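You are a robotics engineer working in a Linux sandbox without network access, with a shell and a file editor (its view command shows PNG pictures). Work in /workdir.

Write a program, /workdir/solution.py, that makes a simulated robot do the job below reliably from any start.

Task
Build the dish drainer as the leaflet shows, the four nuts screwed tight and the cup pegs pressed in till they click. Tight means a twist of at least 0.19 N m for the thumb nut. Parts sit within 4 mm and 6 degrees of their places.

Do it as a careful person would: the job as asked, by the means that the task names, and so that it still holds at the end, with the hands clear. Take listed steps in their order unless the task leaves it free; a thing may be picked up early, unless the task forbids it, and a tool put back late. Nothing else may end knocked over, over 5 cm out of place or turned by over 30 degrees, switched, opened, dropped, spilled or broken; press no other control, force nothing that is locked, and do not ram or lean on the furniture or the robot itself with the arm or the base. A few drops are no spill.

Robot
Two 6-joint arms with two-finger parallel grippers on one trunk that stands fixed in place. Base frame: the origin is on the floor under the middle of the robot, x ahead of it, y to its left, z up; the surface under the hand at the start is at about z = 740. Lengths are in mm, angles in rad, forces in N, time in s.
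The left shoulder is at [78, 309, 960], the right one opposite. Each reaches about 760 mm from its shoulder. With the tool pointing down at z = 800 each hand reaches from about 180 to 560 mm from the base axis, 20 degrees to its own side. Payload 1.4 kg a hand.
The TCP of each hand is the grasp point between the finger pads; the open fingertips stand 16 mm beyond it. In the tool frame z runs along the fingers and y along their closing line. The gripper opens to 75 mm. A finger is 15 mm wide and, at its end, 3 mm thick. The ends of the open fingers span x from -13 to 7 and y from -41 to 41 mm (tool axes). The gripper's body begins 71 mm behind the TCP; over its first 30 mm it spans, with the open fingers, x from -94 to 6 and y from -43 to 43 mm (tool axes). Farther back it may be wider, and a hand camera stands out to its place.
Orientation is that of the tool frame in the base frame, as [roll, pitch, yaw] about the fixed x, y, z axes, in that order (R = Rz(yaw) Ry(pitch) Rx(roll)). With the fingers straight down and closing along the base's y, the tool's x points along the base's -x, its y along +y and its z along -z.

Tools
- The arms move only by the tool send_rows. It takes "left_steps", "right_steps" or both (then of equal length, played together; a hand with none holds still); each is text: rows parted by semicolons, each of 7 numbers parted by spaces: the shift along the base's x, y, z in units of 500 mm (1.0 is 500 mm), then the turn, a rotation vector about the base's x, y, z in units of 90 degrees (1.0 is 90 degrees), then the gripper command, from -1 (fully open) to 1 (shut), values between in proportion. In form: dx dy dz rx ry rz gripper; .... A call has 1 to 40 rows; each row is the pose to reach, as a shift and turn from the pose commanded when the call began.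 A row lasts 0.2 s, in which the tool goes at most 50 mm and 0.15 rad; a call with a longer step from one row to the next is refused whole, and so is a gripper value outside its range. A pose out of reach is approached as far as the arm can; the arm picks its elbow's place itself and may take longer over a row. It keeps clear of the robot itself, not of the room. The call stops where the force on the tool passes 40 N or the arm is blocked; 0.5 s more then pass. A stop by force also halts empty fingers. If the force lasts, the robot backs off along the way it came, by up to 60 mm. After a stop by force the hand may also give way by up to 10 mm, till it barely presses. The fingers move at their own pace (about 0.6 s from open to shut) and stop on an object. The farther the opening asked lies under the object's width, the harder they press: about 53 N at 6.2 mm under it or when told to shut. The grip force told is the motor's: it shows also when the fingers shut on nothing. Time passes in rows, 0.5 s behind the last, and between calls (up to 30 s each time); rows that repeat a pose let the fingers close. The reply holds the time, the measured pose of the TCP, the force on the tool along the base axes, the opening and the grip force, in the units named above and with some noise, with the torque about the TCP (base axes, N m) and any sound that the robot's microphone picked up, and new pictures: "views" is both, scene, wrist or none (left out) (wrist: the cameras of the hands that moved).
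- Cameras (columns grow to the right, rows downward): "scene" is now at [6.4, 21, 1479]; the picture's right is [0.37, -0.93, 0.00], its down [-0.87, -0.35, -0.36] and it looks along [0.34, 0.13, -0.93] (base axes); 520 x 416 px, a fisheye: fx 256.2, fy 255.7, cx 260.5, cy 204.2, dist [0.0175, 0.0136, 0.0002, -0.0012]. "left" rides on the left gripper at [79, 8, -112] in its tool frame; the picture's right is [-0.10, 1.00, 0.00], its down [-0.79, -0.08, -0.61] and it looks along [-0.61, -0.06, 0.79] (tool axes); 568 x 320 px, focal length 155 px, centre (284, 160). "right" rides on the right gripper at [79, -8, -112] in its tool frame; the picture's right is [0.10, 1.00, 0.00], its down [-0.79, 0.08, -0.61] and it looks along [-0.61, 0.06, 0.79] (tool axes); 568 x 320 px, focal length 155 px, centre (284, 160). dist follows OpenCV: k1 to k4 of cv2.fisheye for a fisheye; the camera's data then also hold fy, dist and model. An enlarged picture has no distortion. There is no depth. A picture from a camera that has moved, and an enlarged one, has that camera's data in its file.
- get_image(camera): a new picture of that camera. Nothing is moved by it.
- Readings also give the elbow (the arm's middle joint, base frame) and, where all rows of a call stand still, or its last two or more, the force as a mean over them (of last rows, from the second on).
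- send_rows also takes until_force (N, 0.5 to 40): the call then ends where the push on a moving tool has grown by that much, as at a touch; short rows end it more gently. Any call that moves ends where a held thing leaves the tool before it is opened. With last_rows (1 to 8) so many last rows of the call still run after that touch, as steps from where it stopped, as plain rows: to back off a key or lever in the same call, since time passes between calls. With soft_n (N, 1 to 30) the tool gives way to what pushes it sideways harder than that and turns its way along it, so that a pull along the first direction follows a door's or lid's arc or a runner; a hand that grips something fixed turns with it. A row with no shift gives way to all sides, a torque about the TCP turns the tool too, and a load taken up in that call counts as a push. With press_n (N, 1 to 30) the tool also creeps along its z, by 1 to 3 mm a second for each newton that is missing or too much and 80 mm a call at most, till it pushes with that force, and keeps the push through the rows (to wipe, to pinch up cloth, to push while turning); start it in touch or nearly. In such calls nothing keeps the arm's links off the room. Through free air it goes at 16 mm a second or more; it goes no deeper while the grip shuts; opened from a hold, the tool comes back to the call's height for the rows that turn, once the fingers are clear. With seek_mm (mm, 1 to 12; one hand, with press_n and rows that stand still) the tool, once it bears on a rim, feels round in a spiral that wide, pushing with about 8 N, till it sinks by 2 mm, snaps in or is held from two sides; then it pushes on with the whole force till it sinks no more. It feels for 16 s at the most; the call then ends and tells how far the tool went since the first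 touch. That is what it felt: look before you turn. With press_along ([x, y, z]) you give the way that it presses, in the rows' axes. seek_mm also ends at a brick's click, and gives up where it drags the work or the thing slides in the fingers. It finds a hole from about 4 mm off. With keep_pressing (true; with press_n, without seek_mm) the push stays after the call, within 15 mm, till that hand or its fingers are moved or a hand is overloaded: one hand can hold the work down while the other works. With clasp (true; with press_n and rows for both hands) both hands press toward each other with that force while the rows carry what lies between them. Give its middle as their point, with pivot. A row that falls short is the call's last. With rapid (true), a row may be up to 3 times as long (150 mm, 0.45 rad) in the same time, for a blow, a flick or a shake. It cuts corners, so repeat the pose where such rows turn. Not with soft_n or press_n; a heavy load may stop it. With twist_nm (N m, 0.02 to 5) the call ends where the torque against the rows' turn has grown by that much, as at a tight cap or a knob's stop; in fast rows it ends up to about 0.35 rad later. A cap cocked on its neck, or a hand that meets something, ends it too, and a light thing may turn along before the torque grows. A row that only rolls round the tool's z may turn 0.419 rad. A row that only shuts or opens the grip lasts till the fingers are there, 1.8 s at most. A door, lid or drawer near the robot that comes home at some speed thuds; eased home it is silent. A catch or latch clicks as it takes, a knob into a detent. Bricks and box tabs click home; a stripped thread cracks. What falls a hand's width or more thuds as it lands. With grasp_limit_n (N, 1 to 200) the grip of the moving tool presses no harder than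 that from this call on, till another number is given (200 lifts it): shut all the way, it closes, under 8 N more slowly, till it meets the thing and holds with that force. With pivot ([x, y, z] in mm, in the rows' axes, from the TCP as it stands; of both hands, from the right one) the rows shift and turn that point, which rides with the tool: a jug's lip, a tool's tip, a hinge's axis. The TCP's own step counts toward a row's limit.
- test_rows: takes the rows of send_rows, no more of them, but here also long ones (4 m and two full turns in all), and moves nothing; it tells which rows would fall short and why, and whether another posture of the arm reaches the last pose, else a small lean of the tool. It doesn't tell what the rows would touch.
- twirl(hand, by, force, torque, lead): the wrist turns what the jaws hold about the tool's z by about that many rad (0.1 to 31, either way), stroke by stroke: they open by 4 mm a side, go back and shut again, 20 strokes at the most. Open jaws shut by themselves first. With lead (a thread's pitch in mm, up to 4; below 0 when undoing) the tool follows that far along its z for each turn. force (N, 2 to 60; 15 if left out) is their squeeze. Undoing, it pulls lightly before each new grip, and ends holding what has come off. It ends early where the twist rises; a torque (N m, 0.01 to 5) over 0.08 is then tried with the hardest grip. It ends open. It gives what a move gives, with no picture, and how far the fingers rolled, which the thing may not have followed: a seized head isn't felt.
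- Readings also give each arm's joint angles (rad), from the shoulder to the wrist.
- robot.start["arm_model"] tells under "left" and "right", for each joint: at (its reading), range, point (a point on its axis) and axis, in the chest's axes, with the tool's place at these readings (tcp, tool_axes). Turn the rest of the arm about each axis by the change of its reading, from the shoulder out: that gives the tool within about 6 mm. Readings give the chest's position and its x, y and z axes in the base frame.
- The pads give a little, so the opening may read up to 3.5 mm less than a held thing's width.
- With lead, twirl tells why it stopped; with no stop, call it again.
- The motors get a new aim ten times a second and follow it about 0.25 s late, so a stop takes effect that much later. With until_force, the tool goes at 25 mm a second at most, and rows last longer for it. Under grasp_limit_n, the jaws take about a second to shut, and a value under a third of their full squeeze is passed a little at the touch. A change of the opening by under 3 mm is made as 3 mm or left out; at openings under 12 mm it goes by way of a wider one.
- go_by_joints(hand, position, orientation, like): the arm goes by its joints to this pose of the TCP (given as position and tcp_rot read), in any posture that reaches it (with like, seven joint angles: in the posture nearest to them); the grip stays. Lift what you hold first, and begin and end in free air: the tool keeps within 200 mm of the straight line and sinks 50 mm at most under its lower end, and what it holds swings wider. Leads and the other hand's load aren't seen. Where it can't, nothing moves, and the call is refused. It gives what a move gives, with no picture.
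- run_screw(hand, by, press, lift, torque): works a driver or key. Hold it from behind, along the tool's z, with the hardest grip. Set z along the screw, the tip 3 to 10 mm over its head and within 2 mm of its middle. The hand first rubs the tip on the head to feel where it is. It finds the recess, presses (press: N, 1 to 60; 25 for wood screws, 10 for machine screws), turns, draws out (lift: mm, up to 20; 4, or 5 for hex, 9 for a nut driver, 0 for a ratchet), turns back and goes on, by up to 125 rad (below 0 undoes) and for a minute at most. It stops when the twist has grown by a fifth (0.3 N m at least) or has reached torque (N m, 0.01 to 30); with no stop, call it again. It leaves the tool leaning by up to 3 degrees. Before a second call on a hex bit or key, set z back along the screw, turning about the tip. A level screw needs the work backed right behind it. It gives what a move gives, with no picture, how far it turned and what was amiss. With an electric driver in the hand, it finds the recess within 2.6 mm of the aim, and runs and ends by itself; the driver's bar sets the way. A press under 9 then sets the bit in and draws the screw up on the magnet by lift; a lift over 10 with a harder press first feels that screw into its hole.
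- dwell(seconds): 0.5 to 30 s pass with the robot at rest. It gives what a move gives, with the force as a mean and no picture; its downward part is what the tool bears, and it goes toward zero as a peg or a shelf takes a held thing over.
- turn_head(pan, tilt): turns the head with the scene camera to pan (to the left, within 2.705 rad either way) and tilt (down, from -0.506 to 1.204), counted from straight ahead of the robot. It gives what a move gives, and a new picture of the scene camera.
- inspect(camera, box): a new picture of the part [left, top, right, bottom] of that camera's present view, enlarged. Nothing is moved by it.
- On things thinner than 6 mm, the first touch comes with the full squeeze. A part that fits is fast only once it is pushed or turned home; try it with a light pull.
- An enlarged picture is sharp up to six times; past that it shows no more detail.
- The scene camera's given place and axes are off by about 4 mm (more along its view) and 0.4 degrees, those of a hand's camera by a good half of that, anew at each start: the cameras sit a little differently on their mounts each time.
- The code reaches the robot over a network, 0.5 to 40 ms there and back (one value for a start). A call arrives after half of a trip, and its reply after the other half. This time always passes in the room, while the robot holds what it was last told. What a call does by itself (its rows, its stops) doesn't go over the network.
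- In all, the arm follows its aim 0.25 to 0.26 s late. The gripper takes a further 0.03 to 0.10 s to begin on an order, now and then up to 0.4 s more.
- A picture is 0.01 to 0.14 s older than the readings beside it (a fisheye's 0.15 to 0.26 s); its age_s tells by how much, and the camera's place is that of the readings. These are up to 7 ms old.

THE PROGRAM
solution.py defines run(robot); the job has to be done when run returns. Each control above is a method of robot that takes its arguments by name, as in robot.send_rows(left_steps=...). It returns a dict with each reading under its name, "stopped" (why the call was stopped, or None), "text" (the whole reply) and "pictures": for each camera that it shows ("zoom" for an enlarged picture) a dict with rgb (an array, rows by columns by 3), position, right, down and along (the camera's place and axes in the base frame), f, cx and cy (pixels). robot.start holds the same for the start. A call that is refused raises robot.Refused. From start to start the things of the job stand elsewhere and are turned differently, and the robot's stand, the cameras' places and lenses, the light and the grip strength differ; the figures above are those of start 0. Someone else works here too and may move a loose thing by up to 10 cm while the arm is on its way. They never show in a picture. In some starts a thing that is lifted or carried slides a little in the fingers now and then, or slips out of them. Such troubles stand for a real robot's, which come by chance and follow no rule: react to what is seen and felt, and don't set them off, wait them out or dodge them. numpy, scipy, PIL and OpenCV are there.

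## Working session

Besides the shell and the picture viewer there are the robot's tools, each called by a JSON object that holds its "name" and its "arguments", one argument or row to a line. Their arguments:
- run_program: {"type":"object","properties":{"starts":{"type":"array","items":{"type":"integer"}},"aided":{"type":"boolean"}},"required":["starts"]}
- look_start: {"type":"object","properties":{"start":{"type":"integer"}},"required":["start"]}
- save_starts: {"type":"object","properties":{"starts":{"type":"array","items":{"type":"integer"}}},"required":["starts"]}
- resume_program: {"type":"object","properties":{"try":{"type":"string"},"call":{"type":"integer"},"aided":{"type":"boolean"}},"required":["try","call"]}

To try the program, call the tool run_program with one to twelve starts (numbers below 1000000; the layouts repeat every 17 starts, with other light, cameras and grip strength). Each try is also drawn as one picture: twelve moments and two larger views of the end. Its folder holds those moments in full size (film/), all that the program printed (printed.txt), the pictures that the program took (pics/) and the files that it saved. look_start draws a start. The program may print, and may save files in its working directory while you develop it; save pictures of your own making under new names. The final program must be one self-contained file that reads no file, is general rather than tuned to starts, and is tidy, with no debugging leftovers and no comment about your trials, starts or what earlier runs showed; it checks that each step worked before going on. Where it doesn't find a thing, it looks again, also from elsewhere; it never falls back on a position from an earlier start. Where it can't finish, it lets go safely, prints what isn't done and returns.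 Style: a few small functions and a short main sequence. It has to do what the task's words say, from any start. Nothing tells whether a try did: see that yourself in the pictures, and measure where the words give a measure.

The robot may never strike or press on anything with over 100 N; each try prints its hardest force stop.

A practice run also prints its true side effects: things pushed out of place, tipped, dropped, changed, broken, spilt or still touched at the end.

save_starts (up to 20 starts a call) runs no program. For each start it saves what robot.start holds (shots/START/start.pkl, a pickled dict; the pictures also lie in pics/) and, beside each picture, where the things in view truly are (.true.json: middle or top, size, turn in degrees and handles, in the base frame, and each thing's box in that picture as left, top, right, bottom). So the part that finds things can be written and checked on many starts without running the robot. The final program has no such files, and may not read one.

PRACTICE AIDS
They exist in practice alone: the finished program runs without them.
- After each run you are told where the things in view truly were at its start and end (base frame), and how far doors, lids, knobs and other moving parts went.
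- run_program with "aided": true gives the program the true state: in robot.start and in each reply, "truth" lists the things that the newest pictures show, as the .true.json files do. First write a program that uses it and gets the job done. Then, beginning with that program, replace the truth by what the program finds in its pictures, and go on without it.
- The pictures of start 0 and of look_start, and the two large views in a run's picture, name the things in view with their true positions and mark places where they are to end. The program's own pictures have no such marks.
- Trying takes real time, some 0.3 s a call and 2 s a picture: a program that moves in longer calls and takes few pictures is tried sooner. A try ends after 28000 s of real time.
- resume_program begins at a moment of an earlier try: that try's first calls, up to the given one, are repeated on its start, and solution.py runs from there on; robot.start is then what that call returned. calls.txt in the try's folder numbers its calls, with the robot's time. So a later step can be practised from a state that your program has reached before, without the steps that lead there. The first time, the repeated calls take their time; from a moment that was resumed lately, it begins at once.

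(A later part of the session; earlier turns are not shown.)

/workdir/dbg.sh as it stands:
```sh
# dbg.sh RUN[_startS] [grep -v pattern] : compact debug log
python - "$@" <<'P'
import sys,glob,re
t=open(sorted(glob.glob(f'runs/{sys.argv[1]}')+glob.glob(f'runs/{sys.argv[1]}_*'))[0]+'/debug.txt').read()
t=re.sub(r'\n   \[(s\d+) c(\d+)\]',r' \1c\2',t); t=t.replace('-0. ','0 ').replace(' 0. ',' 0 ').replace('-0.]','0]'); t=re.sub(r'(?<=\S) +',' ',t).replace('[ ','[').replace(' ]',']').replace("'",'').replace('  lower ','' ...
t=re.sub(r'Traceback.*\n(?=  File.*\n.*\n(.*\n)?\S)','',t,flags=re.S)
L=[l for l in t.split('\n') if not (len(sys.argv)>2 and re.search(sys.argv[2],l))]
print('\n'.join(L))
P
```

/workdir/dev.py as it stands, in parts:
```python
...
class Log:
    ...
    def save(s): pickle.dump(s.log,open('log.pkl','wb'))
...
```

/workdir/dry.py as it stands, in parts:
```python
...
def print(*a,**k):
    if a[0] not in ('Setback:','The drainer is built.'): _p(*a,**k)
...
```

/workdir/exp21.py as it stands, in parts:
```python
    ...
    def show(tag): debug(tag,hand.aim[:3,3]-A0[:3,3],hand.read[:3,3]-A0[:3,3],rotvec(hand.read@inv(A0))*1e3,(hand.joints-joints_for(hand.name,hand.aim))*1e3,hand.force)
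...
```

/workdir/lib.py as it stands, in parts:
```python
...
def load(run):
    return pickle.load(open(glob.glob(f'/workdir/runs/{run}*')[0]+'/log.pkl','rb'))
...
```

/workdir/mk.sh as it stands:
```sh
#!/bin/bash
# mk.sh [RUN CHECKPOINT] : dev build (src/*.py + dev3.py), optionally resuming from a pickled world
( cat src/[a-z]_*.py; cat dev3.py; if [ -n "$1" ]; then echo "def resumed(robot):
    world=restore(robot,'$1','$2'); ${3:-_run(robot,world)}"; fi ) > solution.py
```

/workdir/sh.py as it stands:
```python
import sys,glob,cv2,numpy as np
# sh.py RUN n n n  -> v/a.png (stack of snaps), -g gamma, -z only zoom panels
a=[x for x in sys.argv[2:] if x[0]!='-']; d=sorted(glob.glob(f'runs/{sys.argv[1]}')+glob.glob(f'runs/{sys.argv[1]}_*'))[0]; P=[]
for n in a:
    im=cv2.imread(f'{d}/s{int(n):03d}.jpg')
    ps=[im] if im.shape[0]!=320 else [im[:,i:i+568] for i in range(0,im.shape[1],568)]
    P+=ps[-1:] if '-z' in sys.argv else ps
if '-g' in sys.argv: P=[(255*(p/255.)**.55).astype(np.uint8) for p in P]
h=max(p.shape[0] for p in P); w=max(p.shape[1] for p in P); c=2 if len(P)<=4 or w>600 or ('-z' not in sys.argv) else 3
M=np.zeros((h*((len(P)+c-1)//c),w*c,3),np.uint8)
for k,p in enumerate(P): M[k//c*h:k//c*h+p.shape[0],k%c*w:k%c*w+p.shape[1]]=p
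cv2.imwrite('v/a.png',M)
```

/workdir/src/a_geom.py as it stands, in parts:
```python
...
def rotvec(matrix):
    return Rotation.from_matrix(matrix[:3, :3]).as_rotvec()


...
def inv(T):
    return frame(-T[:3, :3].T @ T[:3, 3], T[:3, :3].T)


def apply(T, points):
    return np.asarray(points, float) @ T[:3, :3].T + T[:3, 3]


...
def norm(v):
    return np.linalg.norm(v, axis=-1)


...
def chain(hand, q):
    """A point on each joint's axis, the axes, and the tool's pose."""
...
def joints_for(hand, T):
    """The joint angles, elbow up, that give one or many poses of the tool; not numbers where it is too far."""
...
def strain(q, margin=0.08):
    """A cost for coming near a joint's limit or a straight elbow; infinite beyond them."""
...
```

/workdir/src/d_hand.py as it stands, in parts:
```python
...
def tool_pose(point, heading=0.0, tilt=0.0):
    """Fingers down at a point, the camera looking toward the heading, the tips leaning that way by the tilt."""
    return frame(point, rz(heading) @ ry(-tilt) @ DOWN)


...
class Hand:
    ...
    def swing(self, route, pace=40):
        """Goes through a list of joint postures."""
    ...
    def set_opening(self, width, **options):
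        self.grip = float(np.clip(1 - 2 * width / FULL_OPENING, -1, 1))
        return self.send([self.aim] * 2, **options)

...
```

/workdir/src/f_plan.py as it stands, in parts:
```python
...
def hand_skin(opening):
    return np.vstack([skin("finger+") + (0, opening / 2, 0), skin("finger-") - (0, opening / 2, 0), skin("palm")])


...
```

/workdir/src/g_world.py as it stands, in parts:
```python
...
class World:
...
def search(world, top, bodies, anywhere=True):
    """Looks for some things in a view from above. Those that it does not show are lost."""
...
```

```bash
cd /workdir && python sh.py 043_start50 74 91 && python - <<'E'
import pickle,numpy as np
np.set_printoptions(precision=1,suppress=True,linewidth=200)
exec(open('src/a_geom.py').read())
for run,a,b in (('50',812,826),('50',954,964),('77',707,715)):
    print(run)
    for c,n,f,st,qa,q,F,T,o,h in pickle.load(open(f'runs/043_start{run}/jlog.pkl','rb')):
        if a<=c<=b:
            A=chain(n,qa)[2] if not np.isnan(qa).any() else np.eye(4); R=chain(n,q)[2]
            print(c,n[0],st[-4:-1][-2:],R[:3,3],'aim-read',A[:3,3]-R[:3,3],((qa-q)*1e3).round(),F,o)
E
```

```text
50
812 r ['slide', 'glide'] [ 213.1 -309.6  783.2] aim-read [-4.8 -5.  -6. ] [-28.  22.  18. -36.   8. -27.] [0.3 0.4 2.6] 38.0
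813 r ['come_down', 'settle'] [ 213.  -309.6  783.1] aim-read [ -8.5  -9.  -10.7] [-60.  41.  33. -70.   6. -59.] [-0.1  1.1  2.1] 38.0
814 r ['come_down', 'settle'] [ 213.  -309.6  783.1] aim-read [-12.2 -13.  -15.4] [ -93.   63.   47. -106.    3.  -92.] [0.  1.6 2.3] 38.0
815 r ['come_down', 'settle'] [ 213.  -309.6  783.1] aim-read [-15.9 -17.  -20.1] [-127.   87.   60. -142.   -0. -125.] [-0.2  1.6  1.6] 38.0
816 r ['come_down', 'settle'] [ 212.9 -309.6  783.1] aim-read [-19.5 -21.  -24.8] [-161.  113.   72. -179.   -3. -160.] [-0.1  0.7  2.1] 38.0
817 r ['look', 'view'] [ 212.9 -309.6  783.1] aim-read [-19.5 -21.  -24.8] [-161.  113.   72. -179.   -3. -160.] [-1.2  1.5  1.8] 38.0
819 r ['slide', 'glide'] [ 227.5 -296.   785.3] aim-read [-18.8 -18.6 -25.7] [-138.   93.   92. -188.  -11. -137.] [-4.3 -1.6  1.5] 38.0
820 r ['come_down', 'settle'] [ 225.7 -297.2  780.7] aim-read [0. 0. 0.] [0. 0. 0. 0. 0. 0.] [-4.7 -0.7 16.7] 37.8
821 r ['come_down', 'settle'] [ 226.9 -294.6  777.9] aim-read [0. 0. 0.] [0. 0. 0. 0. 0. 0.] [-4.5  0.3 12.6] 38.0
822 r ['come_down', 'settle'] [ 220.6 -298.8  773.1] aim-read [ -8.3 -11.8  -9.8] [-51.  38.  21. -55.  30. -66.] [ 0.6 -0.3 24.4] 37.8
823 r ['come_down', 'settle'] [ 220.6 -298.8  773.1] aim-read [-17.8 -24.5 -20.6] [-149.  105.   38. -124.   22. -166.] [ 0.5 -1.  25.6] 37.8
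824 r ['slide', 'glide'] [ 219.5 -298.1  790.5] aim-read [-11.  -16.5 -13.8] [-143.   39.   60. -113.  -39. -146.] [ 0.2 -1.  -1.9] 38.0
825 r ['come_down', 'settle'] [ 212.  -309.   783.1] aim-read [-12.3 -18.7 -17.5] [-171.   78.   57. -146.  -46. -175.] [-0.6  1.8  2.4] 38.0
826 r ['come_down', 'settle'] [ 211.3 -310.   782.3] aim-read [-14.4 -22.2 -21.8] [-198.  105.   64. -181.  -49. -204.] [ 2.4 -1.5 -3.3] 38.0
50
954 r ['slide', 'glide'] [ 350.8 -126.   827.6] aim-read [-15.7   0.9 -10.8] [ 35. -18.  79. -71.   6.  36.] [-0.4 -0.1  1.4] 38.2
955 r ['come_down', 'settle'] [ 338.4 -125.4  817.5] aim-read [-15.9   1.1  -9.3] [ 39. -19.  76. -69.   8.  40.] [ 3.   1.9 -0.4] 38.2
956 r ['come_down', 'settle'] [ 335.1 -124.7  817.1] aim-read [-15.2   0.7  -9.5] [ 37. -17.  75. -69.   8.  38.] [ 2.4  1.5 -0.2] 38.2
957 r ['look', 'view'] [ 335.  -124.7  817. ] aim-read [-15.1   0.7  -9.4] [ 37. -17.  75. -68.   8.  38.] [ 2.1  1.7 -0.6] 38.2
959 r ['slide', 'glide'] [ 348.7 -124.5  809.3] aim-read [-13.2   0.5 -10.5] [ 30. -11.  73. -75.   7.  30.] [-3.6 -1.3  4.5] 38.2
960 r ['come_down', 'settle'] [ 346.3 -123.6  808.2] aim-read [-21.3   0.  -17.7] [ 32.   1.  88. -83. -21.  36.] [-0.9  3.9 22.4] 38.2
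961 r ['come_down', 'settle'] [ 341.9 -125.6  804.4] aim-read [-25.5   1.7 -21.4] [ 35.  15.  81. -76. -43.  41.] [-1.9  3.9 29. ] 38.0
962 r ['come_down', 'settle'] [ 340.5 -125.   803.7] aim-read [-29.2   2.4 -25.2] [ 33.  22.  85. -82. -67.  46.] [-1.3  5.5 36. ] 38.0
963 r ['come_down', 'settle'] [ 344.9 -123.5  810.4] aim-read [0. 0. 0.] [0. 0. 0. 0. 0. 0.] [-4.2  2.4 18.3] 38.2
964 r ['slide', 'glide'] [ 343.9 -122.8  810.8] aim-read [-8.5 -1.3  2.3] [ -0. -12.  -6.  48. -27.   2.] [2.4 1.4 4.5] 38.0
77
707 r ['slide', 'glide'] [ 244.7 -170.7  957.4] aim-read [-0.6 -0.3  0.9] [-0.  3. -6.  6. -2. 16.] [ 1.6 -0.5 -1. ] 35.5
709 r ['swing', 'glide'] [ 116.7 -503.5 1041.1] aim-read [-0.2 -1.4  0.4] [-8.  1. -2. -4. -4.  9.] [ 0.6  1.8 -3.1] 35.5
710 r ['slide', 'glide'] [ 120.2 -523.  1022.4] aim-read [ 0.5 -1.6 -0.9] [-5.  1.  2. -9. -5.  8.] [-0.6  1.7 -1.1] 35.5
712 l ['swing', 'glide'] [169.7 -60.9 896.7] aim-read [ 1.4 -2.   1.1] [ -2.   4. -10.   2.  -0.   2.] [-1.7  4.9 -1.5] 37.7
713 l ['slide', 'glide'] [168.1 -61.2 875.5] aim-read [  3.7  -3.3 -88.1] [  -6.  160.  132. -297.   -0.   -2.] [-0.5  2.4  1. ] 37.7
714 l ['look', 'view'] [168.1 -61.1 875.5] aim-read [  3.7  -3.4 -88.1] [  -6.  161.  132. -297.   -0.   -2.] [-0.2  1.   0.9] 37.7
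```

View /workdir/v/a.png

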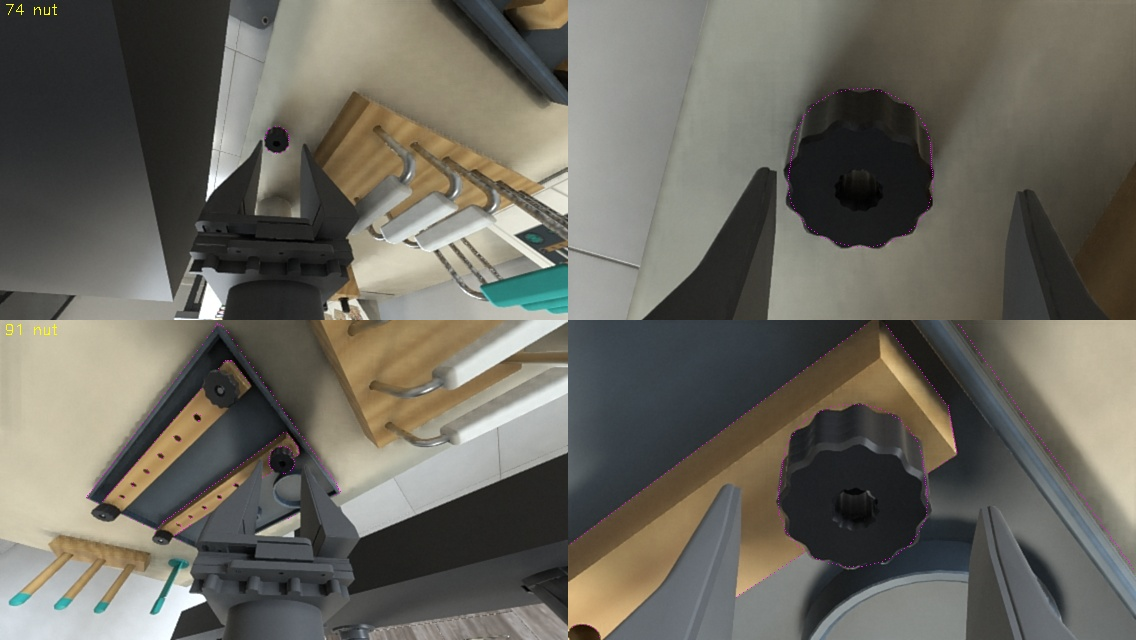

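```bash
cd /workdir && sed -n '711,716p' runs/043_start77/calls.txt | cut -c1-400; ls runs/043_start77 | grep -v jpg | tr '\n' ' '; cat > solution.py <<'E'
import numpy as np
from scipy.spatial.transform import Rotation as Ro
def run(robot):
    print(robot.start['text'])
    rows=';'.join(f'0 0 {-0.02*i} 0 0 0 0' for i in range(1,12))
    r=robot.test_rows(left_steps=rows); print({k:v for k,v in r.items() if k!='pictures'})
    r=robot.send_rows(left_steps=rows); print(r['text']); print(r.keys(), r['stopped'])
    r=robot.send_rows(left_steps='0 0 -0.01 0 0 0 0'); print(r['text'])
    r=robot.test_rows(left_steps='0.2 0 0 0 0 0 0;0.2 0 -0.15 0 0 0 0;0.1 0 -0.15 0 0 0 0;0.05 0 -0.15 0 0 0 0;0 0 -0.15 0 0 0 0;0.2 0 0 0 0 0 0'); print(r['text'])
E
```

```text
711 1665.5 s send_rows
712 1666.4 s send_rows
713 1667.7 s send_rows
714 1668.4 s send_rows
715 1668.4 s inspect
716 1669.2 s send_rows
calls.txt debug.txt film film.png jlog.pkl nut.pkl nut1.pkl nut1s.pkl nut2.pkl nut2s.pkl nut3.pkl nut3s.pkl nut4.pkl pics printed.txt rail.pkl rail1.pkl rail2.pkl solution.py 
```

{"name": "resume_program", "arguments": {
  "try": "043_start77",
  "call": 712
}}

```text
start 77: the program ran to its end; ended at 1668 s after 4 calls; force stops 0; side effects: none; picture: runs/044_start77/film.png
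truly, at the start (base frame, mm): drainer base middle [364.0, 50.0, 761.0], turned -91.0 degrees; drainer rail middle [362.0, 249.0, 750.0], turned 5.0 degrees; drainer rail middle [362.0, 307.0, 750.0], turned 0.0 degrees; tall hoop middle [458.0, -193.0, 806.0], turned -2.0 degrees; tall hoop middle [416.0, -192.0, 806.0], turned -2.0 degrees; tall hoop middle [374.0, -191.0, 806.0], turned -2.0 degrees; low hoop middle [332.0, -189.0, 788.0], turned -2.0 degrees; low hoop middle [290.0, -188.0, 788.0], turned -2.0 degrees; low hoop middle [248.0, -187.0, 788.0], turned -2.0 degrees; cutlery pot middle [452.0, -372.0, 780.0], turned -141.0 degrees; pot divider middle [357.0, -316.0, 790.0], turned 48.0 degrees; thumb nut middle [260.0, 376.0, 747.0], turned -23.0 degrees; thumb nut middle [513.0, -74.0, 747.0], turned 123.0 degrees; thumb nut middle [181.0, -50.0, 747.0], turned 13.0 degrees; thumb nut middle [242.0, -363.0, 747.0], turned 21.0 degrees; cup peg middle [340.0, 385.0, 795.0], turned -77.0 degrees
truly, at the end (base frame, mm): drainer base middle [366.0, 51.0, 761.0], turned -92.0 degrees; drainer rail middle [443.0, 48.0, 759.0], turned -92.0 degrees; drainer rail middle [364.0, 51.0, 759.0], turned -92.0 degrees; tall hoop middle [458.0, -193.0, 806.0], turned -2.0 degrees; tall hoop middle [416.0, -192.0, 806.0], turned -2.0 degrees; tall hoop middle [374.0, -191.0, 806.0], turned -2.0 degrees; low hoop middle [332.0, -189.0, 788.0], turned -2.0 degrees; low hoop middle [290.0, -188.0, 788.0], turned -2.0 degrees; low hoop middle [248.0, -187.0, 788.0], turned -2.0 degrees; cutlery pot middle [452.0, -372.0, 780.0], turned -141.0 degrees; pot divider middle [357.0, -316.0, 790.0], turned 48.0 degrees; thumb nut middle [449.0, 173.0, 776.0], turned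 155.0 degrees; thumb nut middle [181.0, -50.0, 747.0], turned 13.0 degrees; thumb nut middle [439.0, -77.0, 776.0], turned -90.0 degrees; cup peg middle [340.0, 385.0, 795.0], turned -77.0 degrees; cup peg middle [394.0, 398.0, 795.0], turned -77.0 degrees
1667.5
left_position: [169.4, -61.0, 874.9]
left_tcp_rot: [-3.098, 0.04, 3.103]
left_contact_force: [0.9, -1.6, 2.0]
left_torque: [0.04, 0.03, -0.06]
left_opening: 37.7
left_finger_force: 0.0
left_joint angles: [1.178, 0.473, 0.0, 1.653, 0.958, 1.59, 1.138]
left_elbow: [114.1, 170.0, 1195.1]
left hand out of reach, approached as far as the arm can: row 3 (row 3: the arm would meet the robot's body; short by 8.0 mm and 0.0 rad)
right_position: [120.3, -523.3, 1022.3]
right_tcp_rot: [-3.122, 0.143, 1.841]
right_contact_force: [0.1, 1.5, -0.5]
right_torque: [0.03, 0.0, -0.02]
right_opening: 35.5
right_finger_force: 0.1
right_joint angles: [-1.293, -0.105, 0.0, 1.742, 1.363, 1.592, 0.005]
right_elbow: [58.1, -292.9, 1223.0]
left joints allow a turn about the tool's z of: [0.0, 0.0]
chest position: [-0.2, -0.1, 959.9]
chest axes: [[1.0, 0.0, 0.0], [0.0, 1.0, 0.0], [0.0, 0.0, 1.0]]
head pan, tilt: [0.0, 1.0]
dict_keys(['stopped', 'text', 't', 'left_position', 'left_tcp_rot', 'left_contact_force', 'left_torque', 'left_opening', 'left_finger_force', 'left_joint angles', 'left_elbow', 'left hand out of reach, approached as far as the arm can', 'right_position', 'right_tcp_rot', 'right_contact_force', 'right_torque', 'right_opening', 'right_finger_force', 'right_joint angles', 'right_elbow', "left joints allow a turn about the tool's z of", 'chest position', 'chest axes', 'head pan, tilt', 'pictures']) None
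t: 1668.2
left_position: [169.4, -60.9, 874.9]
left_tcp_rot: [-3.098, 0.04, 3.103]
left_contact_force: [-0.3, 0.4, 1.5]
left_torque: [0.01, -0.01, -0.01]
left_opening: 37.7
left_finger_force: 0.0
left_joint angles: [1.178, 0.475, 0.0, 1.653, 0.958, 1.588, 1.138]
left_elbow: [114.1, 170.0, 1195.1]
left hand out of reach, approached as far as the arm can: row 1 (row 1: the arm would meet the robot's body; short by 5.0 mm and 0.0 rad)
right_position: [120.3, -523.3, 1022.3]
right_tcp_rot: [-3.122, 0.143, 1.841]
right_contact_force: [-0.1, 1.8, -0.1]
right_torque: [0.02, 0.0, 0.02]
right_opening: 35.5
right_finger_force: 0.0
right_joint angles: [-1.293, -0.105, 0.0, 1.742, 1.363, 1.592, 0.005]
right_elbow: [58.1, -292.9, 1223.0]
left joints allow a turn about the tool's z of: [0.0, 0.0]
chest position: [-0.2, -0.1, 959.9]
chest axes: [[1.0, 0.0, 0.0], [0.0, 1.0, 0.0], [0.0, 0.0, 1.0]]
head pan, tilt: [0.0, 1.0]
left hand would fall short: row 5 (row 5: the arm would meet the robot's body; short by 5.0 mm and 0.0 rad; another posture of the arm reaches the last pose)
```

```bash
cd /workdir && cat > exp30.py <<'E'
def resumed(robot):
    import pickle
    world=World(robot); hand=world.hands[0]; out=[]
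    rng=np.random.default_rng(1)
    hand.set_opening(38)
    q0=joints_for('left',tool_pose((350,200,950),0,0)); hand.swing([q0])
    n=0
    while n<450:
        y,z,h,t=rng.uniform((-120,750,-np.pi,-0.35),(450,900,np.pi,0.8))
        A,B=tool_pose((330,y,z),h,t),tool_pose((130,y,z),h,t)
        qa=joints_for('left',A)
        if not np.isfinite(strain(qa)): continue
        rows=[chain('left',q0+u*(qa-q0))[2] for u in np.linspace(0,1,9)[1:]]+[B]
        text=';'.join(' '.join(f'{v:.6f}' for v in np.r_[(T[:3,3]-hand.aim[:3,3])/500,rotvec(T@inv(hand.aim))/(np.pi/2),hand.grip]) for T in rows)
        try: r=robot.test_rows(left_steps=text)['text']
        except Exception as e: r='ERR '+str(e)
        out.append((y,z,h,t,r)); n+=1
    pickle.dump(out,open('probe.pkl','wb'))
E
./mk.sh && cat exp30.py >> solution.py
```

```text
(no output)
```

{"name": "run_program", "arguments": {
  "starts": [9],
  "aided": true
}}

```text
start 9: the program ran to its end; ended at 13 s after 474 calls; force stops 0; side effects: none; picture: runs/045_start9/film.png
truly, at the start (base frame, mm): drainer base middle [364.0, 50.0, 761.0], turned -91.0 degrees; drainer rail middle [362.0, 249.0, 750.0], turned 5.0 degrees; drainer rail middle [362.0, 307.0, 750.0], turned 0.0 degrees; tall hoop middle [458.0, -193.0, 806.0], turned -2.0 degrees; tall hoop middle [416.0, -192.0, 806.0], turned -2.0 degrees; tall hoop middle [374.0, -191.0, 806.0], turned -2.0 degrees; low hoop middle [332.0, -189.0, 788.0], turned -2.0 degrees; low hoop middle [290.0, -188.0, 788.0], turned -2.0 degrees; low hoop middle [248.0, -187.0, 788.0], turned -2.0 degrees; cutlery pot middle [452.0, -372.0, 780.0], turned -141.0 degrees; pot divider middle [357.0, -316.0, 790.0], turned 48.0 degrees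; thumb nut middle [260.0, 376.0, 747.0], turned -23.0 degrees; thumb nut middle [513.0, -74.0, 747.0], turned 123.0 degrees; thumb nut middle [181.0, -50.0, 747.0], turned 13.0 degrees; thumb nut middle [242.0, -363.0, 747.0], turned 21.0 degrees; cup peg middle [340.0, 385.0, 795.0], turned -77.0 degrees
truly, at the end (base frame, mm): drainer base middle [364.0, 50.0, 761.0], turned -91.0 degrees; drainer rail middle [362.0, 249.0, 750.0], turned 5.0 degrees; drainer rail middle [362.0, 307.0, 750.0], turned 0.0 degrees; tall hoop middle [458.0, -193.0, 806.0], turned -2.0 degrees; tall hoop middle [416.0, -192.0, 806.0], turned -2.0 degrees; tall hoop middle [374.0, -191.0, 806.0], turned -2.0 degrees; low hoop middle [332.0, -189.0, 788.0], turned -2.0 degrees; low hoop middle [290.0, -188.0, 788.0], turned -2.0 degrees; low hoop middle [248.0, -187.0, 788.0], turned -2.0 degrees; cutlery pot middle [452.0, -372.0, 780.0], turned -141.0 degrees; pot divider middle [357.0, -316.0, 790.0], turned 48.0 degrees; thumb nut middle [260.0, 376.0, 747.0], turned -23.0 degrees; thumb nut middle [513.0, -74.0, 747.0], turned 123.0 degrees; thumb nut middle [181.0, -50.0, 747.0], turned 13.0 degrees; thumb nut middle [242.0, -363.0, 747.0], turned 21.0 degrees; cup peg middle [340.0, 385.0, 795.0], turned -77.0 degrees
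real time 34
```

```bash
cd /workdir && cat > t30.py <<'E'
import pickle,glob
for f in 'abcdef': exec(open(glob.glob(f'src/{f}_*')[0]).read())
np.set_printoptions(precision=1,suppress=True,linewidth=200)
P=pickle.load(open('runs/045_start9/probe.pkl','rb'))
c=collections.Counter(re.sub(r'[\d.]+','#',r)[:170] for *_,r in P)
for k,v in c.most_common(8): print(v,k)
D=[]
for y,z,h,t,r in P:
    m=re.search(r'short: row 9 \(row 9: the arm would meet the robot.s body; short by ([\d.]+)',r)
    if m: D.append((130+float(m[1]),y,z,h,t))
D=np.array(D); print(len(D)); np.save('probe.npy',D)
S=hand_skin(38); rows=[]
for x,y,z,h,t in D:
    p=apply(tool_pose((x,y,z),h,t),S)
    d=norm(np.maximum(np.maximum(p-(165,450,840),(-200,-450,785)-p),0)); i=d.argmin()
    rows.append((d[i],*S[i],*p[i],np.degrees(h),np.degrees(t)))
rows=np.array(rows); print(np.percentile(rows[:,0],[0,5,25,50,75,95,100]))
print(rows[np.argsort(rows[:,0])][::len(rows)//36])
E
python t30.py
```

```text
305 left hand would fall short: row # (row #: the arm would meet the robot's body; short by # mm and # rad; no clear posture reaches the last pose from here)
26 left hand would fall short: row #, #, # (row #: the arm would meet the other arm; short by # mm and # rad; no clear posture reaches the last pose from here)
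25 every row is in reach
22 left hand would fall short: row #, #, #, # (row #: the arm would meet the other arm; short by # mm and # rad; no clear posture reaches the last pose from here)
15 left hand would fall short: row # (row #: the arm would meet the robot's body; short by # mm and # rad; no clear posture reaches the last pose from here; it does with the
15 left hand would fall short: row # (row #: joint # at its end (# is at the shoulder); short by # mm and # rad; no clear posture reaches the last pose from here)
14 left hand would fall short: row #, # (row #: the arm would meet the other arm; short by # mm and # rad; no clear posture reaches the last pose from here)
7 left hand would fall short: row # (row #: the arm would meet the other arm; short by # mm and # rad; no clear posture reaches the last pose from here)
322
[ 0.   0.   0.   4.9 11.9 39.  92. ]
[[   0.    85.1  -22.  -109.   153.4  415.3  838.   -41.2   16.9]
 [   0.     5.9  -47.9  -77.5  159.7  374.6  839.9  -44.5   10. ]
 [   0.     5.7  -36.3  -35.3  164.9  117.3  796.4   -8.   -17.1]
 [   0.   -94.   -48.   -85.   160.2    3.6  839.2 -116.8  -15.4]
 [   0.     5.9  -47.9  -55.1  162.2  231.9  839.4  -66.5   14.7]
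 [   0.    98.2  -22.  -115.3  164.8  362.   833.1  -17.9   40.8]
 [   0.    81.7  -22.  -136.4  161.6  110.8  808.2  -15.6   45. ]
 [   0.   -94.   -43.   -58.   164.2   57.7  814.2 -142.5  -12.1]
 [   0.    98.2  -22.  -115.3  164.2  411.7  837.5   -6.3   29.5]
 [   0.   -94.   -48.   -85.   156.9  173.4  834.9 -147.2  -15.4]
 [   0.    -2.4  -47.9  -55.1  164.8  219.5  834.7  -65.3   16.9]
 [   0.     5.9   47.9  -62.6  165.    -5.3  815.    36.4  -17.3]
 [   0.    -2.4  -47.9  -55.1  164.5  221.7  839.9  -96.6   42.6]
 [   0.     5.9  -47.9  -62.6  163.7  399.   832.8  -12.1   10.9]
 [   0.4  -94.   -39.   -42.   163.6    6.   840.4 -143.7    9.2]
 [   1.     6.    39.   -42.   166.   399.6  837.1   43.2   -5.8]
 [   1.8    6.    21.5   14.8  165.2  439.3  841.8  115.4   33.9]
 [   2.8   -2.3   19.1   15.9  162.8  447.1  842.8   14.8   -1.8]
 [   3.1    6.1  -40.7  -46.   168.1  124.9  838.8  -64.6   10.4]
 [   3.9    5.7  -24.1    1.9  168.9  101.8  839.1  -51.2    8.7]
 [   4.8    6.   -48.   -55.   165.2  361.9  844.8  -61.5   41.9]
 [   5.3    5.5   25.3   -4.5  169.3  427.3  843.    66.9    9. ]
 [   5.8    5.8  -22.8    8.4  168.7   21.3  844.5  -45.4   18. ]
 [   6.2  -73.8  -36.   -34.5  169.2  132.3  844.5 -117.2   11.9]
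 [   6.7  -73.8  -36.   -34.5  170.8  -15.7  843.3 -117.2   10.7]
 [   7.1   98.2  -22.  -115.3  170.1  146.1  845.    -1.8   13.4]
 [   7.7   -7.    21.5   14.8  170.   343.2  845.8   73.2  -17.8]
 [   8.3  -15.    23.5    4.5  171.7  349.5  844.9  103.4   -6. ]
 [   9.4    5.6  -32.2  -25.   171.4  383.6  846.9  -28.3   23.3]
 [  10.2    6.   -21.5   14.8  171.2  176.7  848.1 -116.4   43.5]
 [  11.9   90.3   22.  -105.   163.6  277.8  851.9   44.6   14.4]
 [  12.8    6.   -21.5   14.8  166.6   64.1  852.7  -70.8    9.8]
 [  13.6    6.   -21.5   14.8  168.   391.9  853.2  -40.7   36.5]
 [  14.3    6.    48.   -55.   178.6  374.5  844.4   23.7   -8.4]
 [  16.9   -7.   -21.5   14.8  167.2  141.   856.8 -149.8    4.2]
 [  19.8    3.2   19.    16.   140.9  215.1  859.8   81.5    4. ]
 [  25.2   90.3  -22.  -105.   114.8  316.6  865.2   -9.8   17.9]
 [  32.3   -7.    21.5   14.8  164.8  264.3  872.3  105.3  -18.6]
 [  38.7    5.5  -25.3   -4.5  201.2  282.8  853.7  -19.3   22.6]
 [  47.     5.6  -32.2  -25.   203.4  191.   867.1  -32.1   29. ]
 [  86.4    6.   -21.5   14.8  244.5  293.6  873.7   -0.7   14.1]]
```

```bash
cd /workdir && cat >> t30.py <<'E'
print('-----')
def dist(p): return norm(np.maximum(np.maximum(p-(165,450,840),(-200,-450,785)-p),0))
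for op in (38,75):
    S=hand_skin(op); G=[S[:,2]>-20,(S[:,2]<=-20)&(S[:,2]>-86)&(S[:,0]<7),(S[:,2]<=-86)&(S[:,0]<7),S[:,0]>=7]
    M=np.array([[dist(apply(tool_pose((x,y,z),h,t),S))[g].min() for g in G] for x,y,z,h,t in D])
    far=abs(D[:,1]-300)>170
    for k in range(4):
        sel=(M.argmin(1)==k)
        for name,s in (('far',sel&far),('near foot',sel&~far)):
            if s.any(): print(op,k,name,s.sum(),np.percentile(M[s,k],[0,25,50,75,90,100]))
S=hand_skin(38)
M=np.array([dist(apply(tool_pose((x,y,z),h,t),S)).min() for x,y,z,h,t in D])
for d,m in zip(D[M>21],M[M>21]): print(d[:3],np.degrees(d[3:]),round(m))
for c,n,f,st,qa,q,F,T,o,h in pickle.load(open(f'runs/043_start50/jlog.pkl','rb')):
    if c==812: T=chain(n,q)[2]; p=apply(T,S); i=dist(p).argmin(); print(T,dist(p)[i],S[i],p[i])
E
python t30.py | sed -n '/-----/,$p'
```

```text
-----
38 0 far 29 [ 0.   5.6  8.1 12.8 14.6 18. ]
38 0 near foot 96 [ 0.   6.  11.  24.2 40.3 86.4]
38 1 far 46 [ 0.   0.   1.   5.9  7.7 20.3]
38 1 near foot 83 [ 0.   0.   0.2  5.7  9.4 63.9]
38 3 far 18 [ 0.   0.   0.   1.3  8.5 18.8]
38 3 near foot 50 [ 0.   0.   0.  13.2 25.9 92. ]
75 0 far 43 [ 0.   0.   0.   5.4 12.2 17.7]
75 0 near foot 130 [ 0.   0.   2.5 18.5 38.3 90.2]
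75 1 far 33 [ 0.   0.   0.   0.   1.3 12.2]
75 1 near foot 52 [ 0.   0.   0.   0.   2.  58.2]
75 3 far 17 [ 0.   0.   0.   0.   3.3 16.7]
75 3 near foot 47 [ 0.   0.   0.  13.2 22.8 66.8]
[151.  245.6 877.9] [33.5 -2.9] 22
[249.  358.7 826.4] [ 3.9 29.6] 33
[202.  341.9 801.3] [15.7 -7.1] 24
[149.  220.3 887.7] [68.3 12.9] 31
[206.  370.9 859.9] [36.7 -1.1] 24
[155.  419.9 894.3] [52.6 -1.7] 38
[229.  268.4 816. ] [-30.1  26.6] 25
[173.  413.1 885.3] [77.4 24.5] 29
[179.  330.9 899.8] [-8.8 -0.5] 45
[244.  223.9 846. ] [-24.3  38.4] 32
[170.  356.3 890. ] [-19.5  28.1] 34
[168.  400.6 895.8] [76.2 37.4] 40
[250.  309.8 846.2] [21.5 24.7] 64
[235.  318.1 793. ] [-9.8 17.9] 25
[265.  367.3 882.7] [19.7 28.5] 92
[176.  305.4 893.9] [-97.3  17.4] 38
[174.  285.2 900. ] [-98.4  19.7] 44
[186.  268.2 888.6] [105.3 -18.6] 32
[235.  209.3 847.9] [-32.1  29. ] 47
[143.  219.5 899.1] [51.1  5.6] 43
[215.  397.2 880.6] [52.6 14.4] 40
[173.  327.1 894.7] [-91.6 -11.1] 39
[216.  304.5 851.6] [-19.3  22.6] 39
[222.  418.2 876.3] [24.6 39.8] 54
[152.  226.1 881.9] [ 5.8 20.3] 26
[194.  305.9 876.4] [37.8 27.3] 27
[233.  161.5 897.4] [-30.6  45.4] 67
[160.  227.4 887.5] [27.7 34.1] 32
[237.  297.7 894.9] [-4.1  9.9] 78
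[197.  334.4 844.4] [-11.1   5.7] 22
[251.  289.  812.5] [ 3.1 28.7] 21
[236.  320.3 853. ] [13.2  4.8] 61
[227.  361.3 892.1] [16.8  9.8] 64
[221.  233.6 825.7] [-17.    3.2] 41
[247.  315.  889.6] [-0.7 14.1] 86
[164.  423.5 892.9] [67.2  4.6] 37
[241.  222.7 851.5] [10.6 37.9] 39
[236.  232.9 843.1] [-23.2  10.1] 55
[168.  351.2 889.4] [60.1  8.8] 33
[[  -0.3    0.9    0.1  213.1]
 [   0.9    0.3   -0.  -309.6]
 [  -0.     0.1   -1.   783.2]
 [   0.     0.     0.     1. ]] 0.0 [ -2.4 -47.9 -55.1] [ 164.2 -327.9  834.3]
```

```bash
cd /workdir && cat > show.sh <<'E'
# show.sh RUN pattern before after maxcount
bash dbg.sh $1 'share|zero|camera|^check' | sed -E 's/(stroke )?[0-9]+\.0 -?[0-9]+ !?; ?//g; s/ (rail|pot):\[[^]]*\]//g; s/ wrist:\[[^]]*\]//g' | grep -B$3 -A$4 -m${5:-1} -E "$2" | cut -c1-${6:-200}
E
cat > jl.py <<'E'
import pickle,sys,glob,numpy as np
np.set_printoptions(precision=1,suppress=True,linewidth=200)
exec(open('src/a_geom.py').read())
a,b=map(int,sys.argv[2:4])
for c,n,f,st,qa,q,F,T,o,h in pickle.load(open(glob.glob(f'runs/{sys.argv[1]}*/jlog.pkl')[0],'rb')):
    if a<=c<=b:
        A=chain(n,qa)[2] if not np.isnan(qa).any() else np.eye(4); R=chain(n,q)[2]
        print(c,n[0],'/'.join(s for s in st[-5:-1] if s not in('glide','slide')),R[:3,3],'off',A[:3,3]-R[:3,3],((qa-q)*1e3).round().astype(int),'F',F,o)
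E
for s in 36 38; do bash show.sh 043_start$s SETBACK 7 3; done; bash show.sh 043_start39 'SETBACK the tall' 9 3;  python jl.py 043_start36 1013 1021; python jl.py 043_start38 1104 1112;  python jl.py 043_start39 1286 1296
```

```text
  look {tall hoop: 0.82, hoop holder: 0.8} hoop holder:[-1. -0.9 0 0 0 -9.4] tall hoop:[0.2 0.1 0 -3.1 -3.9 2.4] s96c1010
  TRUE tall hoop stand [2.4 0.8 0] tilt 0 
  look {tall hoop: 0.8, hoop holder: 0.88} hoop holder:[0.1 0.1 0 0 0 -0.6] tall hoop:[0.1 0 -0.1 -0.2 -2.4 2.1] s97c1014
  TRUE tall hoop stand [2.4 0.9 0] tilt 0 
  there tall hoop [-4.8 -1.2 0.1] [-0.2 -0.2 0.6 -8.4 1.6 -13.2]
STOPPED stopped in row 8 (right hand): the held thing left the tool; the commanded pose is now the measured one
HEARD [heard: thud]
SETBACK the tall hoop is not in the right hand [<lambda>, build, add_part, carry, take, go, slide, glide, _logged, send] 1020
find tall hoop 0.07 [687.4 -153. 740.] s98c1036
find tall hoop 0.14 [440.9 43.8 740.] s99c1040
find tall hoop 0.0 [440.9 43.8 740.] s100c1046
plan tall hoop 0.6905097417653193 right [533.8 -187.5 745.] [-17. 38. 8.8]
  look {tall hoop: 0.85, hoop holder: 0.77} hoop holder:[-0.4 -1. 0 0 0 0.3] tall hoop:[0.3 -0.1 0 1.3 -2.1 6.4] s110c1101
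  TRUE tall hoop stand [1.5 -0.7 0] tilt 0 
  look {tall hoop: 0.86, hoop holder: 0.89} hoop holder:[0 -0.5 0 0 0 -0.6] tall hoop:[0.2 0 0 -0.7 -3.1 3.5] s111c1105
  TRUE tall hoop stand [1.5 -1.2 -0.1] tilt 0 
  there tall hoop [-3.3 -0.7 0.3] [0.5 0.2 0.6 -1.2 7.6 3.9]
STOPPED stopped in row 7 (right hand): the held thing left the tool; the commanded pose is now the measured one
SETBACK the tall hoop is not in the right hand [<lambda>, build, add_part, carry, take, go, slide, glide, _logged, send] 1111
find hoop holder 0.29 [430.9 -182.6 740.] s112c1127
find hoop holder 0.05 [341.3 29.5 740.] s113c1130
find hoop holder 0.0 [341.3 29.5 740.] s114c1136
CHECKPOINT tall_hoop1 1278
plan tall hoop 1.4350865109951607 right [586.9 -194.6 745.] [-17. 38. 8.8]
  look {tall hoop: 0.79, hoop holder: 0.87} hoop holder:[-0.1 -1.1 0 0 0 -3.8] tall hoop:[0 0 0 -0.9 -3.3 3.3] s137c1283
  TRUE tall hoop stand [1.6 -1. 0] tilt 0 
  look {tall hoop: 0.82, hoop holder: 0.88} hoop holder:[0 1.3 0 0 0 0.2] tall hoop:[0.1 0 0 -1.5 -2.1 1.7] s138c1287
  TRUE tall hoop stand [1.5 0.4 0] tilt 0 
  there tall hoop [0.1 0.1 1.6] [-0.1 0.4 -0.4 0.4 1.7 -3.9]
  lifted tall hoop 12.2 [1. 0.8 -3.6]
STOPPED stopped in row 14 (right hand): the held thing left the tool; the commanded pose is now the measured one
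SETBACK the tall hoop is not in the right hand [<lambda>, build, add_part, carry, give, travel, move, swing, glide, _logged, send] 1295
find hoop holder 0.44 [385.3 -213.2 740.]
find tall hoop 0.45 [493. -232.8 740.] s139c1310
CHECKPOINT tall_hoop 1310
1013 r look_at/look/look/view [ 588.7 -226.3  883.2] off [ 0.8 -0.7  0.1] [-1  1 -2 -3  1 12] F [-2.6  0.   0. ] 26.2
1015 r come_down/settle [ 588.4 -226.6  865.6] off [ 0.3  0.2 -1.2] [  0  -1   7 -12  -1  14] F [ 0.1 -0.1  1.3] 26.2
1016 r take/approach/come_down/settle [ 589. -226.  864.] off [-0.1 -0.3 -0.6] [ -1  -6  16 -18  -1  15] F [-4.8 -1.2  0.1] 26.2
1017 r carry/take/close/set_opening [ 589.5 -226.2  864.1] off [-0.6 -0.1 -0.7] [ 0 -1  5 -5  1 13] F [1.  0.6 0.5] 15.4
1018 r add_part/carry/take/close [ 589.5 -226.2  864.1] off [-0.6 -0.1 -0.7] [ 0 -1  5 -5  1 13] F [1.6 0.4 0.9] 15.4
1019 r add_part/carry/take/set_opening [ 589.4 -226.   864. ] off [-0.5 -0.3 -0.6] [ 0 -1  4 -4  1 13] F [2.1 0.  1.9] 15.0
1020 r take/go [ 578.8 -225.2  900.9] off [0. 0. 0.] [0 0 0 0 0 0] F [-5.3 -1.4 -0.9] 0.0
1021 l attempt/<lambda>/get_ready/back_off [  98.7  556.4 1025.4] off [1.  0.7 0.5] [ 3  1 -2 -1  1  2] F [-0.8 -0.9 -0.5] 35.3
1104 r look_at/look/look/view [ 532.2 -192.9  888.9] off [ 0.6  0.  -1.2] [-3  1  3 -6 -7 -2] F [-0.6  0.   1.5] 26.3
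1106 r come_down/settle [ 531.4 -193.4  872. ] off [ 0.7  0.2 -1.4] [-3  3  1 -5 -8 -6] F [1.  0.2 0.8] 26.3
1107 r take/approach/come_down/settle [ 532.  -193.4  869.8] off [ 0.6  0.4 -0.3] [-2  0  2 -5 -8 -5] F [-3.3 -0.7  0.3] 26.3
1108 r carry/take/close/set_opening [ 529.9 -193.1  869.2] off [2.7 0.1 0.3] [-1  2 -2 -8 -1 -6] F [-3.2 -0.3  0.3] 13.4
1109 r add_part/carry/take/close [ 529.9 -193.1  869.2] off [2.7 0.1 0.3] [-1  2 -2 -8 -1 -6] F [-3.3 -0.2  0.4] 13.4
1110 r add_part/carry/take/set_opening [ 529.6 -193.3  869.2] off [3.  0.3 0.3] [  0  -2   5 -18   3  -4] F [-5.5  0.   1.2] 13.0
1111 r take/go [ 524.3 -193.4  902.9] off [0. 0. 0.] [0 0 0 0 0 0] F [1.1 1.3 0.3] 0.0
1112 l attempt/<lambda>/get_ready/back_off [ 110.6  548.5 1022.5] off [-1.  -0.6 -0.2] [-3 -3  3  0  0 -5] F [ 0.2 -1.1 -1.9] 18.3
1286 r look_at/look/look/view [ 585.2 -200.6  888. ] off [0.5 0.3 0.8] [ 2  2 -8  5  4  3] F [-2.8 -0.4  0. ] 26.2
1288 r come_down/settle [ 584.3 -199.3  869.9] off [ 0.5 -0.  -0.3] [-1  3 -5  2 -2  3] F [0.1 0.1 1.6] 26.2
1289 r carry/take/close/set_opening [ 584.8 -199.2  869.7] off [ 0.  -0.1 -0.1] [-1 -1  2 -2 -4  2] F [ 2.9 -0.9  2.5] 15.2
1290 r add_part/carry/take/close [ 584.8 -199.2  869.7] off [ 0.  -0.1 -0.1] [-1 -1  2 -2 -4  2] F [2.6 0.2 2.2] 15.2
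1291 r add_part/carry/take/set_opening [ 584.8 -199.2  869.7] off [ 0.  -0.1 -0.1] [-1 -1  2 -2 -4  2] F [ 2.3 -0.3  2.1] 15.2
1292 r take/go [ 567.9 -199.6  898.5] off [4.8 0.7 7.3] [  1   0 -23   5   4  -1] F [ 2.8 -0.4 -4.5] 13.5
1293 r add_part/carry/take/set_opening [ 565.  -199.8  899.5] off [7.7 0.9 6.3] [  1  -1 -14 -16   5  -8] F [ 1.   0.8 -3.6] 12.2
1294 r move/go [ 558.2 -200.7  913.7] off [6.6 0.9 5.8] [  1   1 -17  -9   5  -6] F [ 6.8  0.5 -1.9] 11.4
1295 r travel/move/swing [470.5 -75.8 932. ] off [0. 0. 0.] [0 0 0 0 0 0] F [0.4 0.6 1.2] 0.0
1296 l attempt/<lambda>/get_ready/back_off [ 112.   539.3 1021.9] off [0.7 0.2 0. ] [ 3 -3  3 -5  0 -1] F [-0.3 -2.4 -1.8] 18.6
```

```bash
cd /workdir; sed -n '/^def take/,/^def foot_of/p' bak_041/h_skills.py; grep -H "SETBACK.*hoop" runs/03[6-9]*/debug.txt runs/04[0-2]*/debug.txt | cut -c1-200 | uniq | head -12; cat > t31.py <<'E'
import pickle,sys,glob,numpy as np
np.set_printoptions(precision=1,suppress=True,linewidth=200)
exec(open('src/a_geom.py').read())
for f in sorted(glob.glob(f'runs/{sys.argv[1]}*/jlog.pkl')):
    L=pickle.load(open(f,'rb'))
    for i,(c,n,fn,st,qa,q,F,T,o,h) in enumerate(L):
        if h and 'hoop' in h and 'take' in st and 'go' in st:
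            R=chain(n,q)[2]; R0=chain(n,L[i-1][5])[2]; lean=np.degrees(np.arcsin(R0[2,1]))
            if abs(lean)>7: print(f[5:17],c,h[:4],'lean %.0f'%lean,R0[:3,3].round(),R[:3,3]-R0[:3,3],'open',L[i-1][8],o,L[i+1][8],'F',F,L[i+1][6])
E
python t31.py 04[0-3]
```

```text
def take(world, plan):
    """Grips a part and lifts it clear of its seat."""
    hand, part, grip = plan.hand, plan.part, GRIPS[plan.part.kind]
    approach(world, hand, part, plan.take)
    close(hand, 8)
    hand.pinch.local, hand.snapped = frame(PAD), False
    hand.held, part.parent, part.local = part, hand.pinch, inv(plan.hold @ frame(PAD))
    if not grip.give:
        hand.set_opening(0, grasp_limit_n=200)
    hand.go(raised(hand.pose, grip.lift), 10)
    hand.set_opening(0, grasp_limit_n=200)
    debug("  lifted", part.kind, hand.opening, hand.force)  # DEV
    if hand.opening > grip.width + 3:
        raise Trouble(f"the {part.kind} sits askew in the {hand.name} hand")


def foot_of(part):
runs/039_start1/debug.txt:SETBACK the tall hoop does not go into its place ['<lambda>', 'build', 'add_part', 'carry', 'give'] 1475
runs/039_start1/debug.txt:SETBACK the tall hoop does not go into its place ['<lambda>', 'build', 'give'] 1671
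runs/039_start1/debug.txt:SETBACK the tall hoop does not go into its place ['<lambda>', 'build', 'give'] 1865
runs/041_start1/debug.txt:SETBACK the tall hoop is not in the right hand ['<lambda>', 'build', 'add_part', 'carry', 'take', 'go', 'slide', 'glide', '_logged', 'send'] 1006
runs/041_start1/debug.txt:SETBACK the tall hoop is not in the right hand ['<lambda>', 'build', 'add_part', 'carry', 'take', 'go', 'slide', 'glide', '_logged', 'send'] 1104
runs/041_start3/debug.txt:SETBACK the tall hoop is not in the right hand ['<lambda>', 'get_ready', 'survey', 'park', 'move', 'go', 'slide', 'glide', '_logged', 'send'] 1273
runs/041_start3/debug.txt:SETBACK no tall hoop is to be found ['<lambda>', 'build', 'add_part'] 1353
041_start1/j 1104 tall lean -13 [ 544. -338.  874.] [-1.2 -0.2 36.6] open 13.9 0.0 35.5 F [-1.7  0.4 -1.4] [ 0.8 -0.2 -0.1]
041_start1/j 1133 tall lean 11 [ 541. -337.  868.] [-2.8 -0.3 34.3] open 13.9 12.0 11.3 F [ 0.8 -0.4 -1.7] [-2.3  1.5 -2. ]
041_start3/j 1154 tall lean -9 [ 577. -269.  865.] [-1.6 -0.8 33.9] open 13.2 11.9 11.2 F [ 3.6  0.3 -0.6] [ 5.5 -1.3 -0.1]
041_start3/j 1199 tall lean -17 [ 620. -275.  866.] [-7.2  0.3 30.7] open 15.2 14.2 11.2 F [-1.6  0.4 -2.3] [-3.3 -0.7 -0.7]
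043_start36/ 976 tall lean -7 [ 545. -225.  864.] [-7.  -0.4 35.3] open 13.3 11.9 11.2 F [-3.   0.7 -1.4] [ 4.4 -0.1 -0.3]
043_start36/ 1020 tall lean -16 [ 589. -226.  864.] [-10.6   0.8  36.9] open 15.0 0.0 35.3 F [-5.3 -1.4 -0.9] [-0.8 -0.9 -0.5]
043_start38/ 1111 tall lean -10 [ 530. -193.  869.] [-5.3 -0.1 33.7] open 13.0 0.0 18.3 F [1.1 1.3 0.3] [ 0.2 -1.1 -1.9]
043_start39/ 1250 tall lean -9 [ 542. -199.  868.] [-8.9  0.4 32.8] open 13.3 11.8 11.2 F [ 1.8  0.3 -1.5] [ 1.6  0.6 -0.4]
043_start39/ 1292 tall lean -18 [ 585. -199.  870.] [-16.9  -0.4  28.8] open 15.2 13.5 12.2 F [ 2.8 -0.4 -4.5] [ 1.   0.8 -3.6]
043_start42/ 991 tall lean 9 [ 489. -137.  877.] [-13.1   9.7  19.2] open 13.3 11.9 11.2 F [-2.6  1.5 -8.7] [-0.1  0.4 -8.3]
043_start42/ 1200 tall lean -8 [ 569. -150.  868.] [-8.8  0.1 32.6] open 13.3 11.9 11.2 F [ 0.8 -0.2 -1.8] [-2.6 -0.5 -1.8]
043_start45/ 920 tall lean 8 [ 544. -311.  869.] [-5.8 -0.2 35.5] open 13.1 11.5 11.3 F [-2.5 -0.2 -1.5] [-4.   0.  -0.2]
043_start45/ 970 tall lean 16 [ 585. -313.  867.] [-11.1   0.2  35.9] open 15.0 11.5 11.0 F [-4.   0.  -1.1] [ 5.1  0.4 -0.1]
043_start45/ 1015 tall lean 26 [ 623. -311.  870.] [-21.   -0.5  29.3] open 16.1 13.8 13.1 F [-3.9  0.6 -5.2] [ 2.6  0.7 -3.2]
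```

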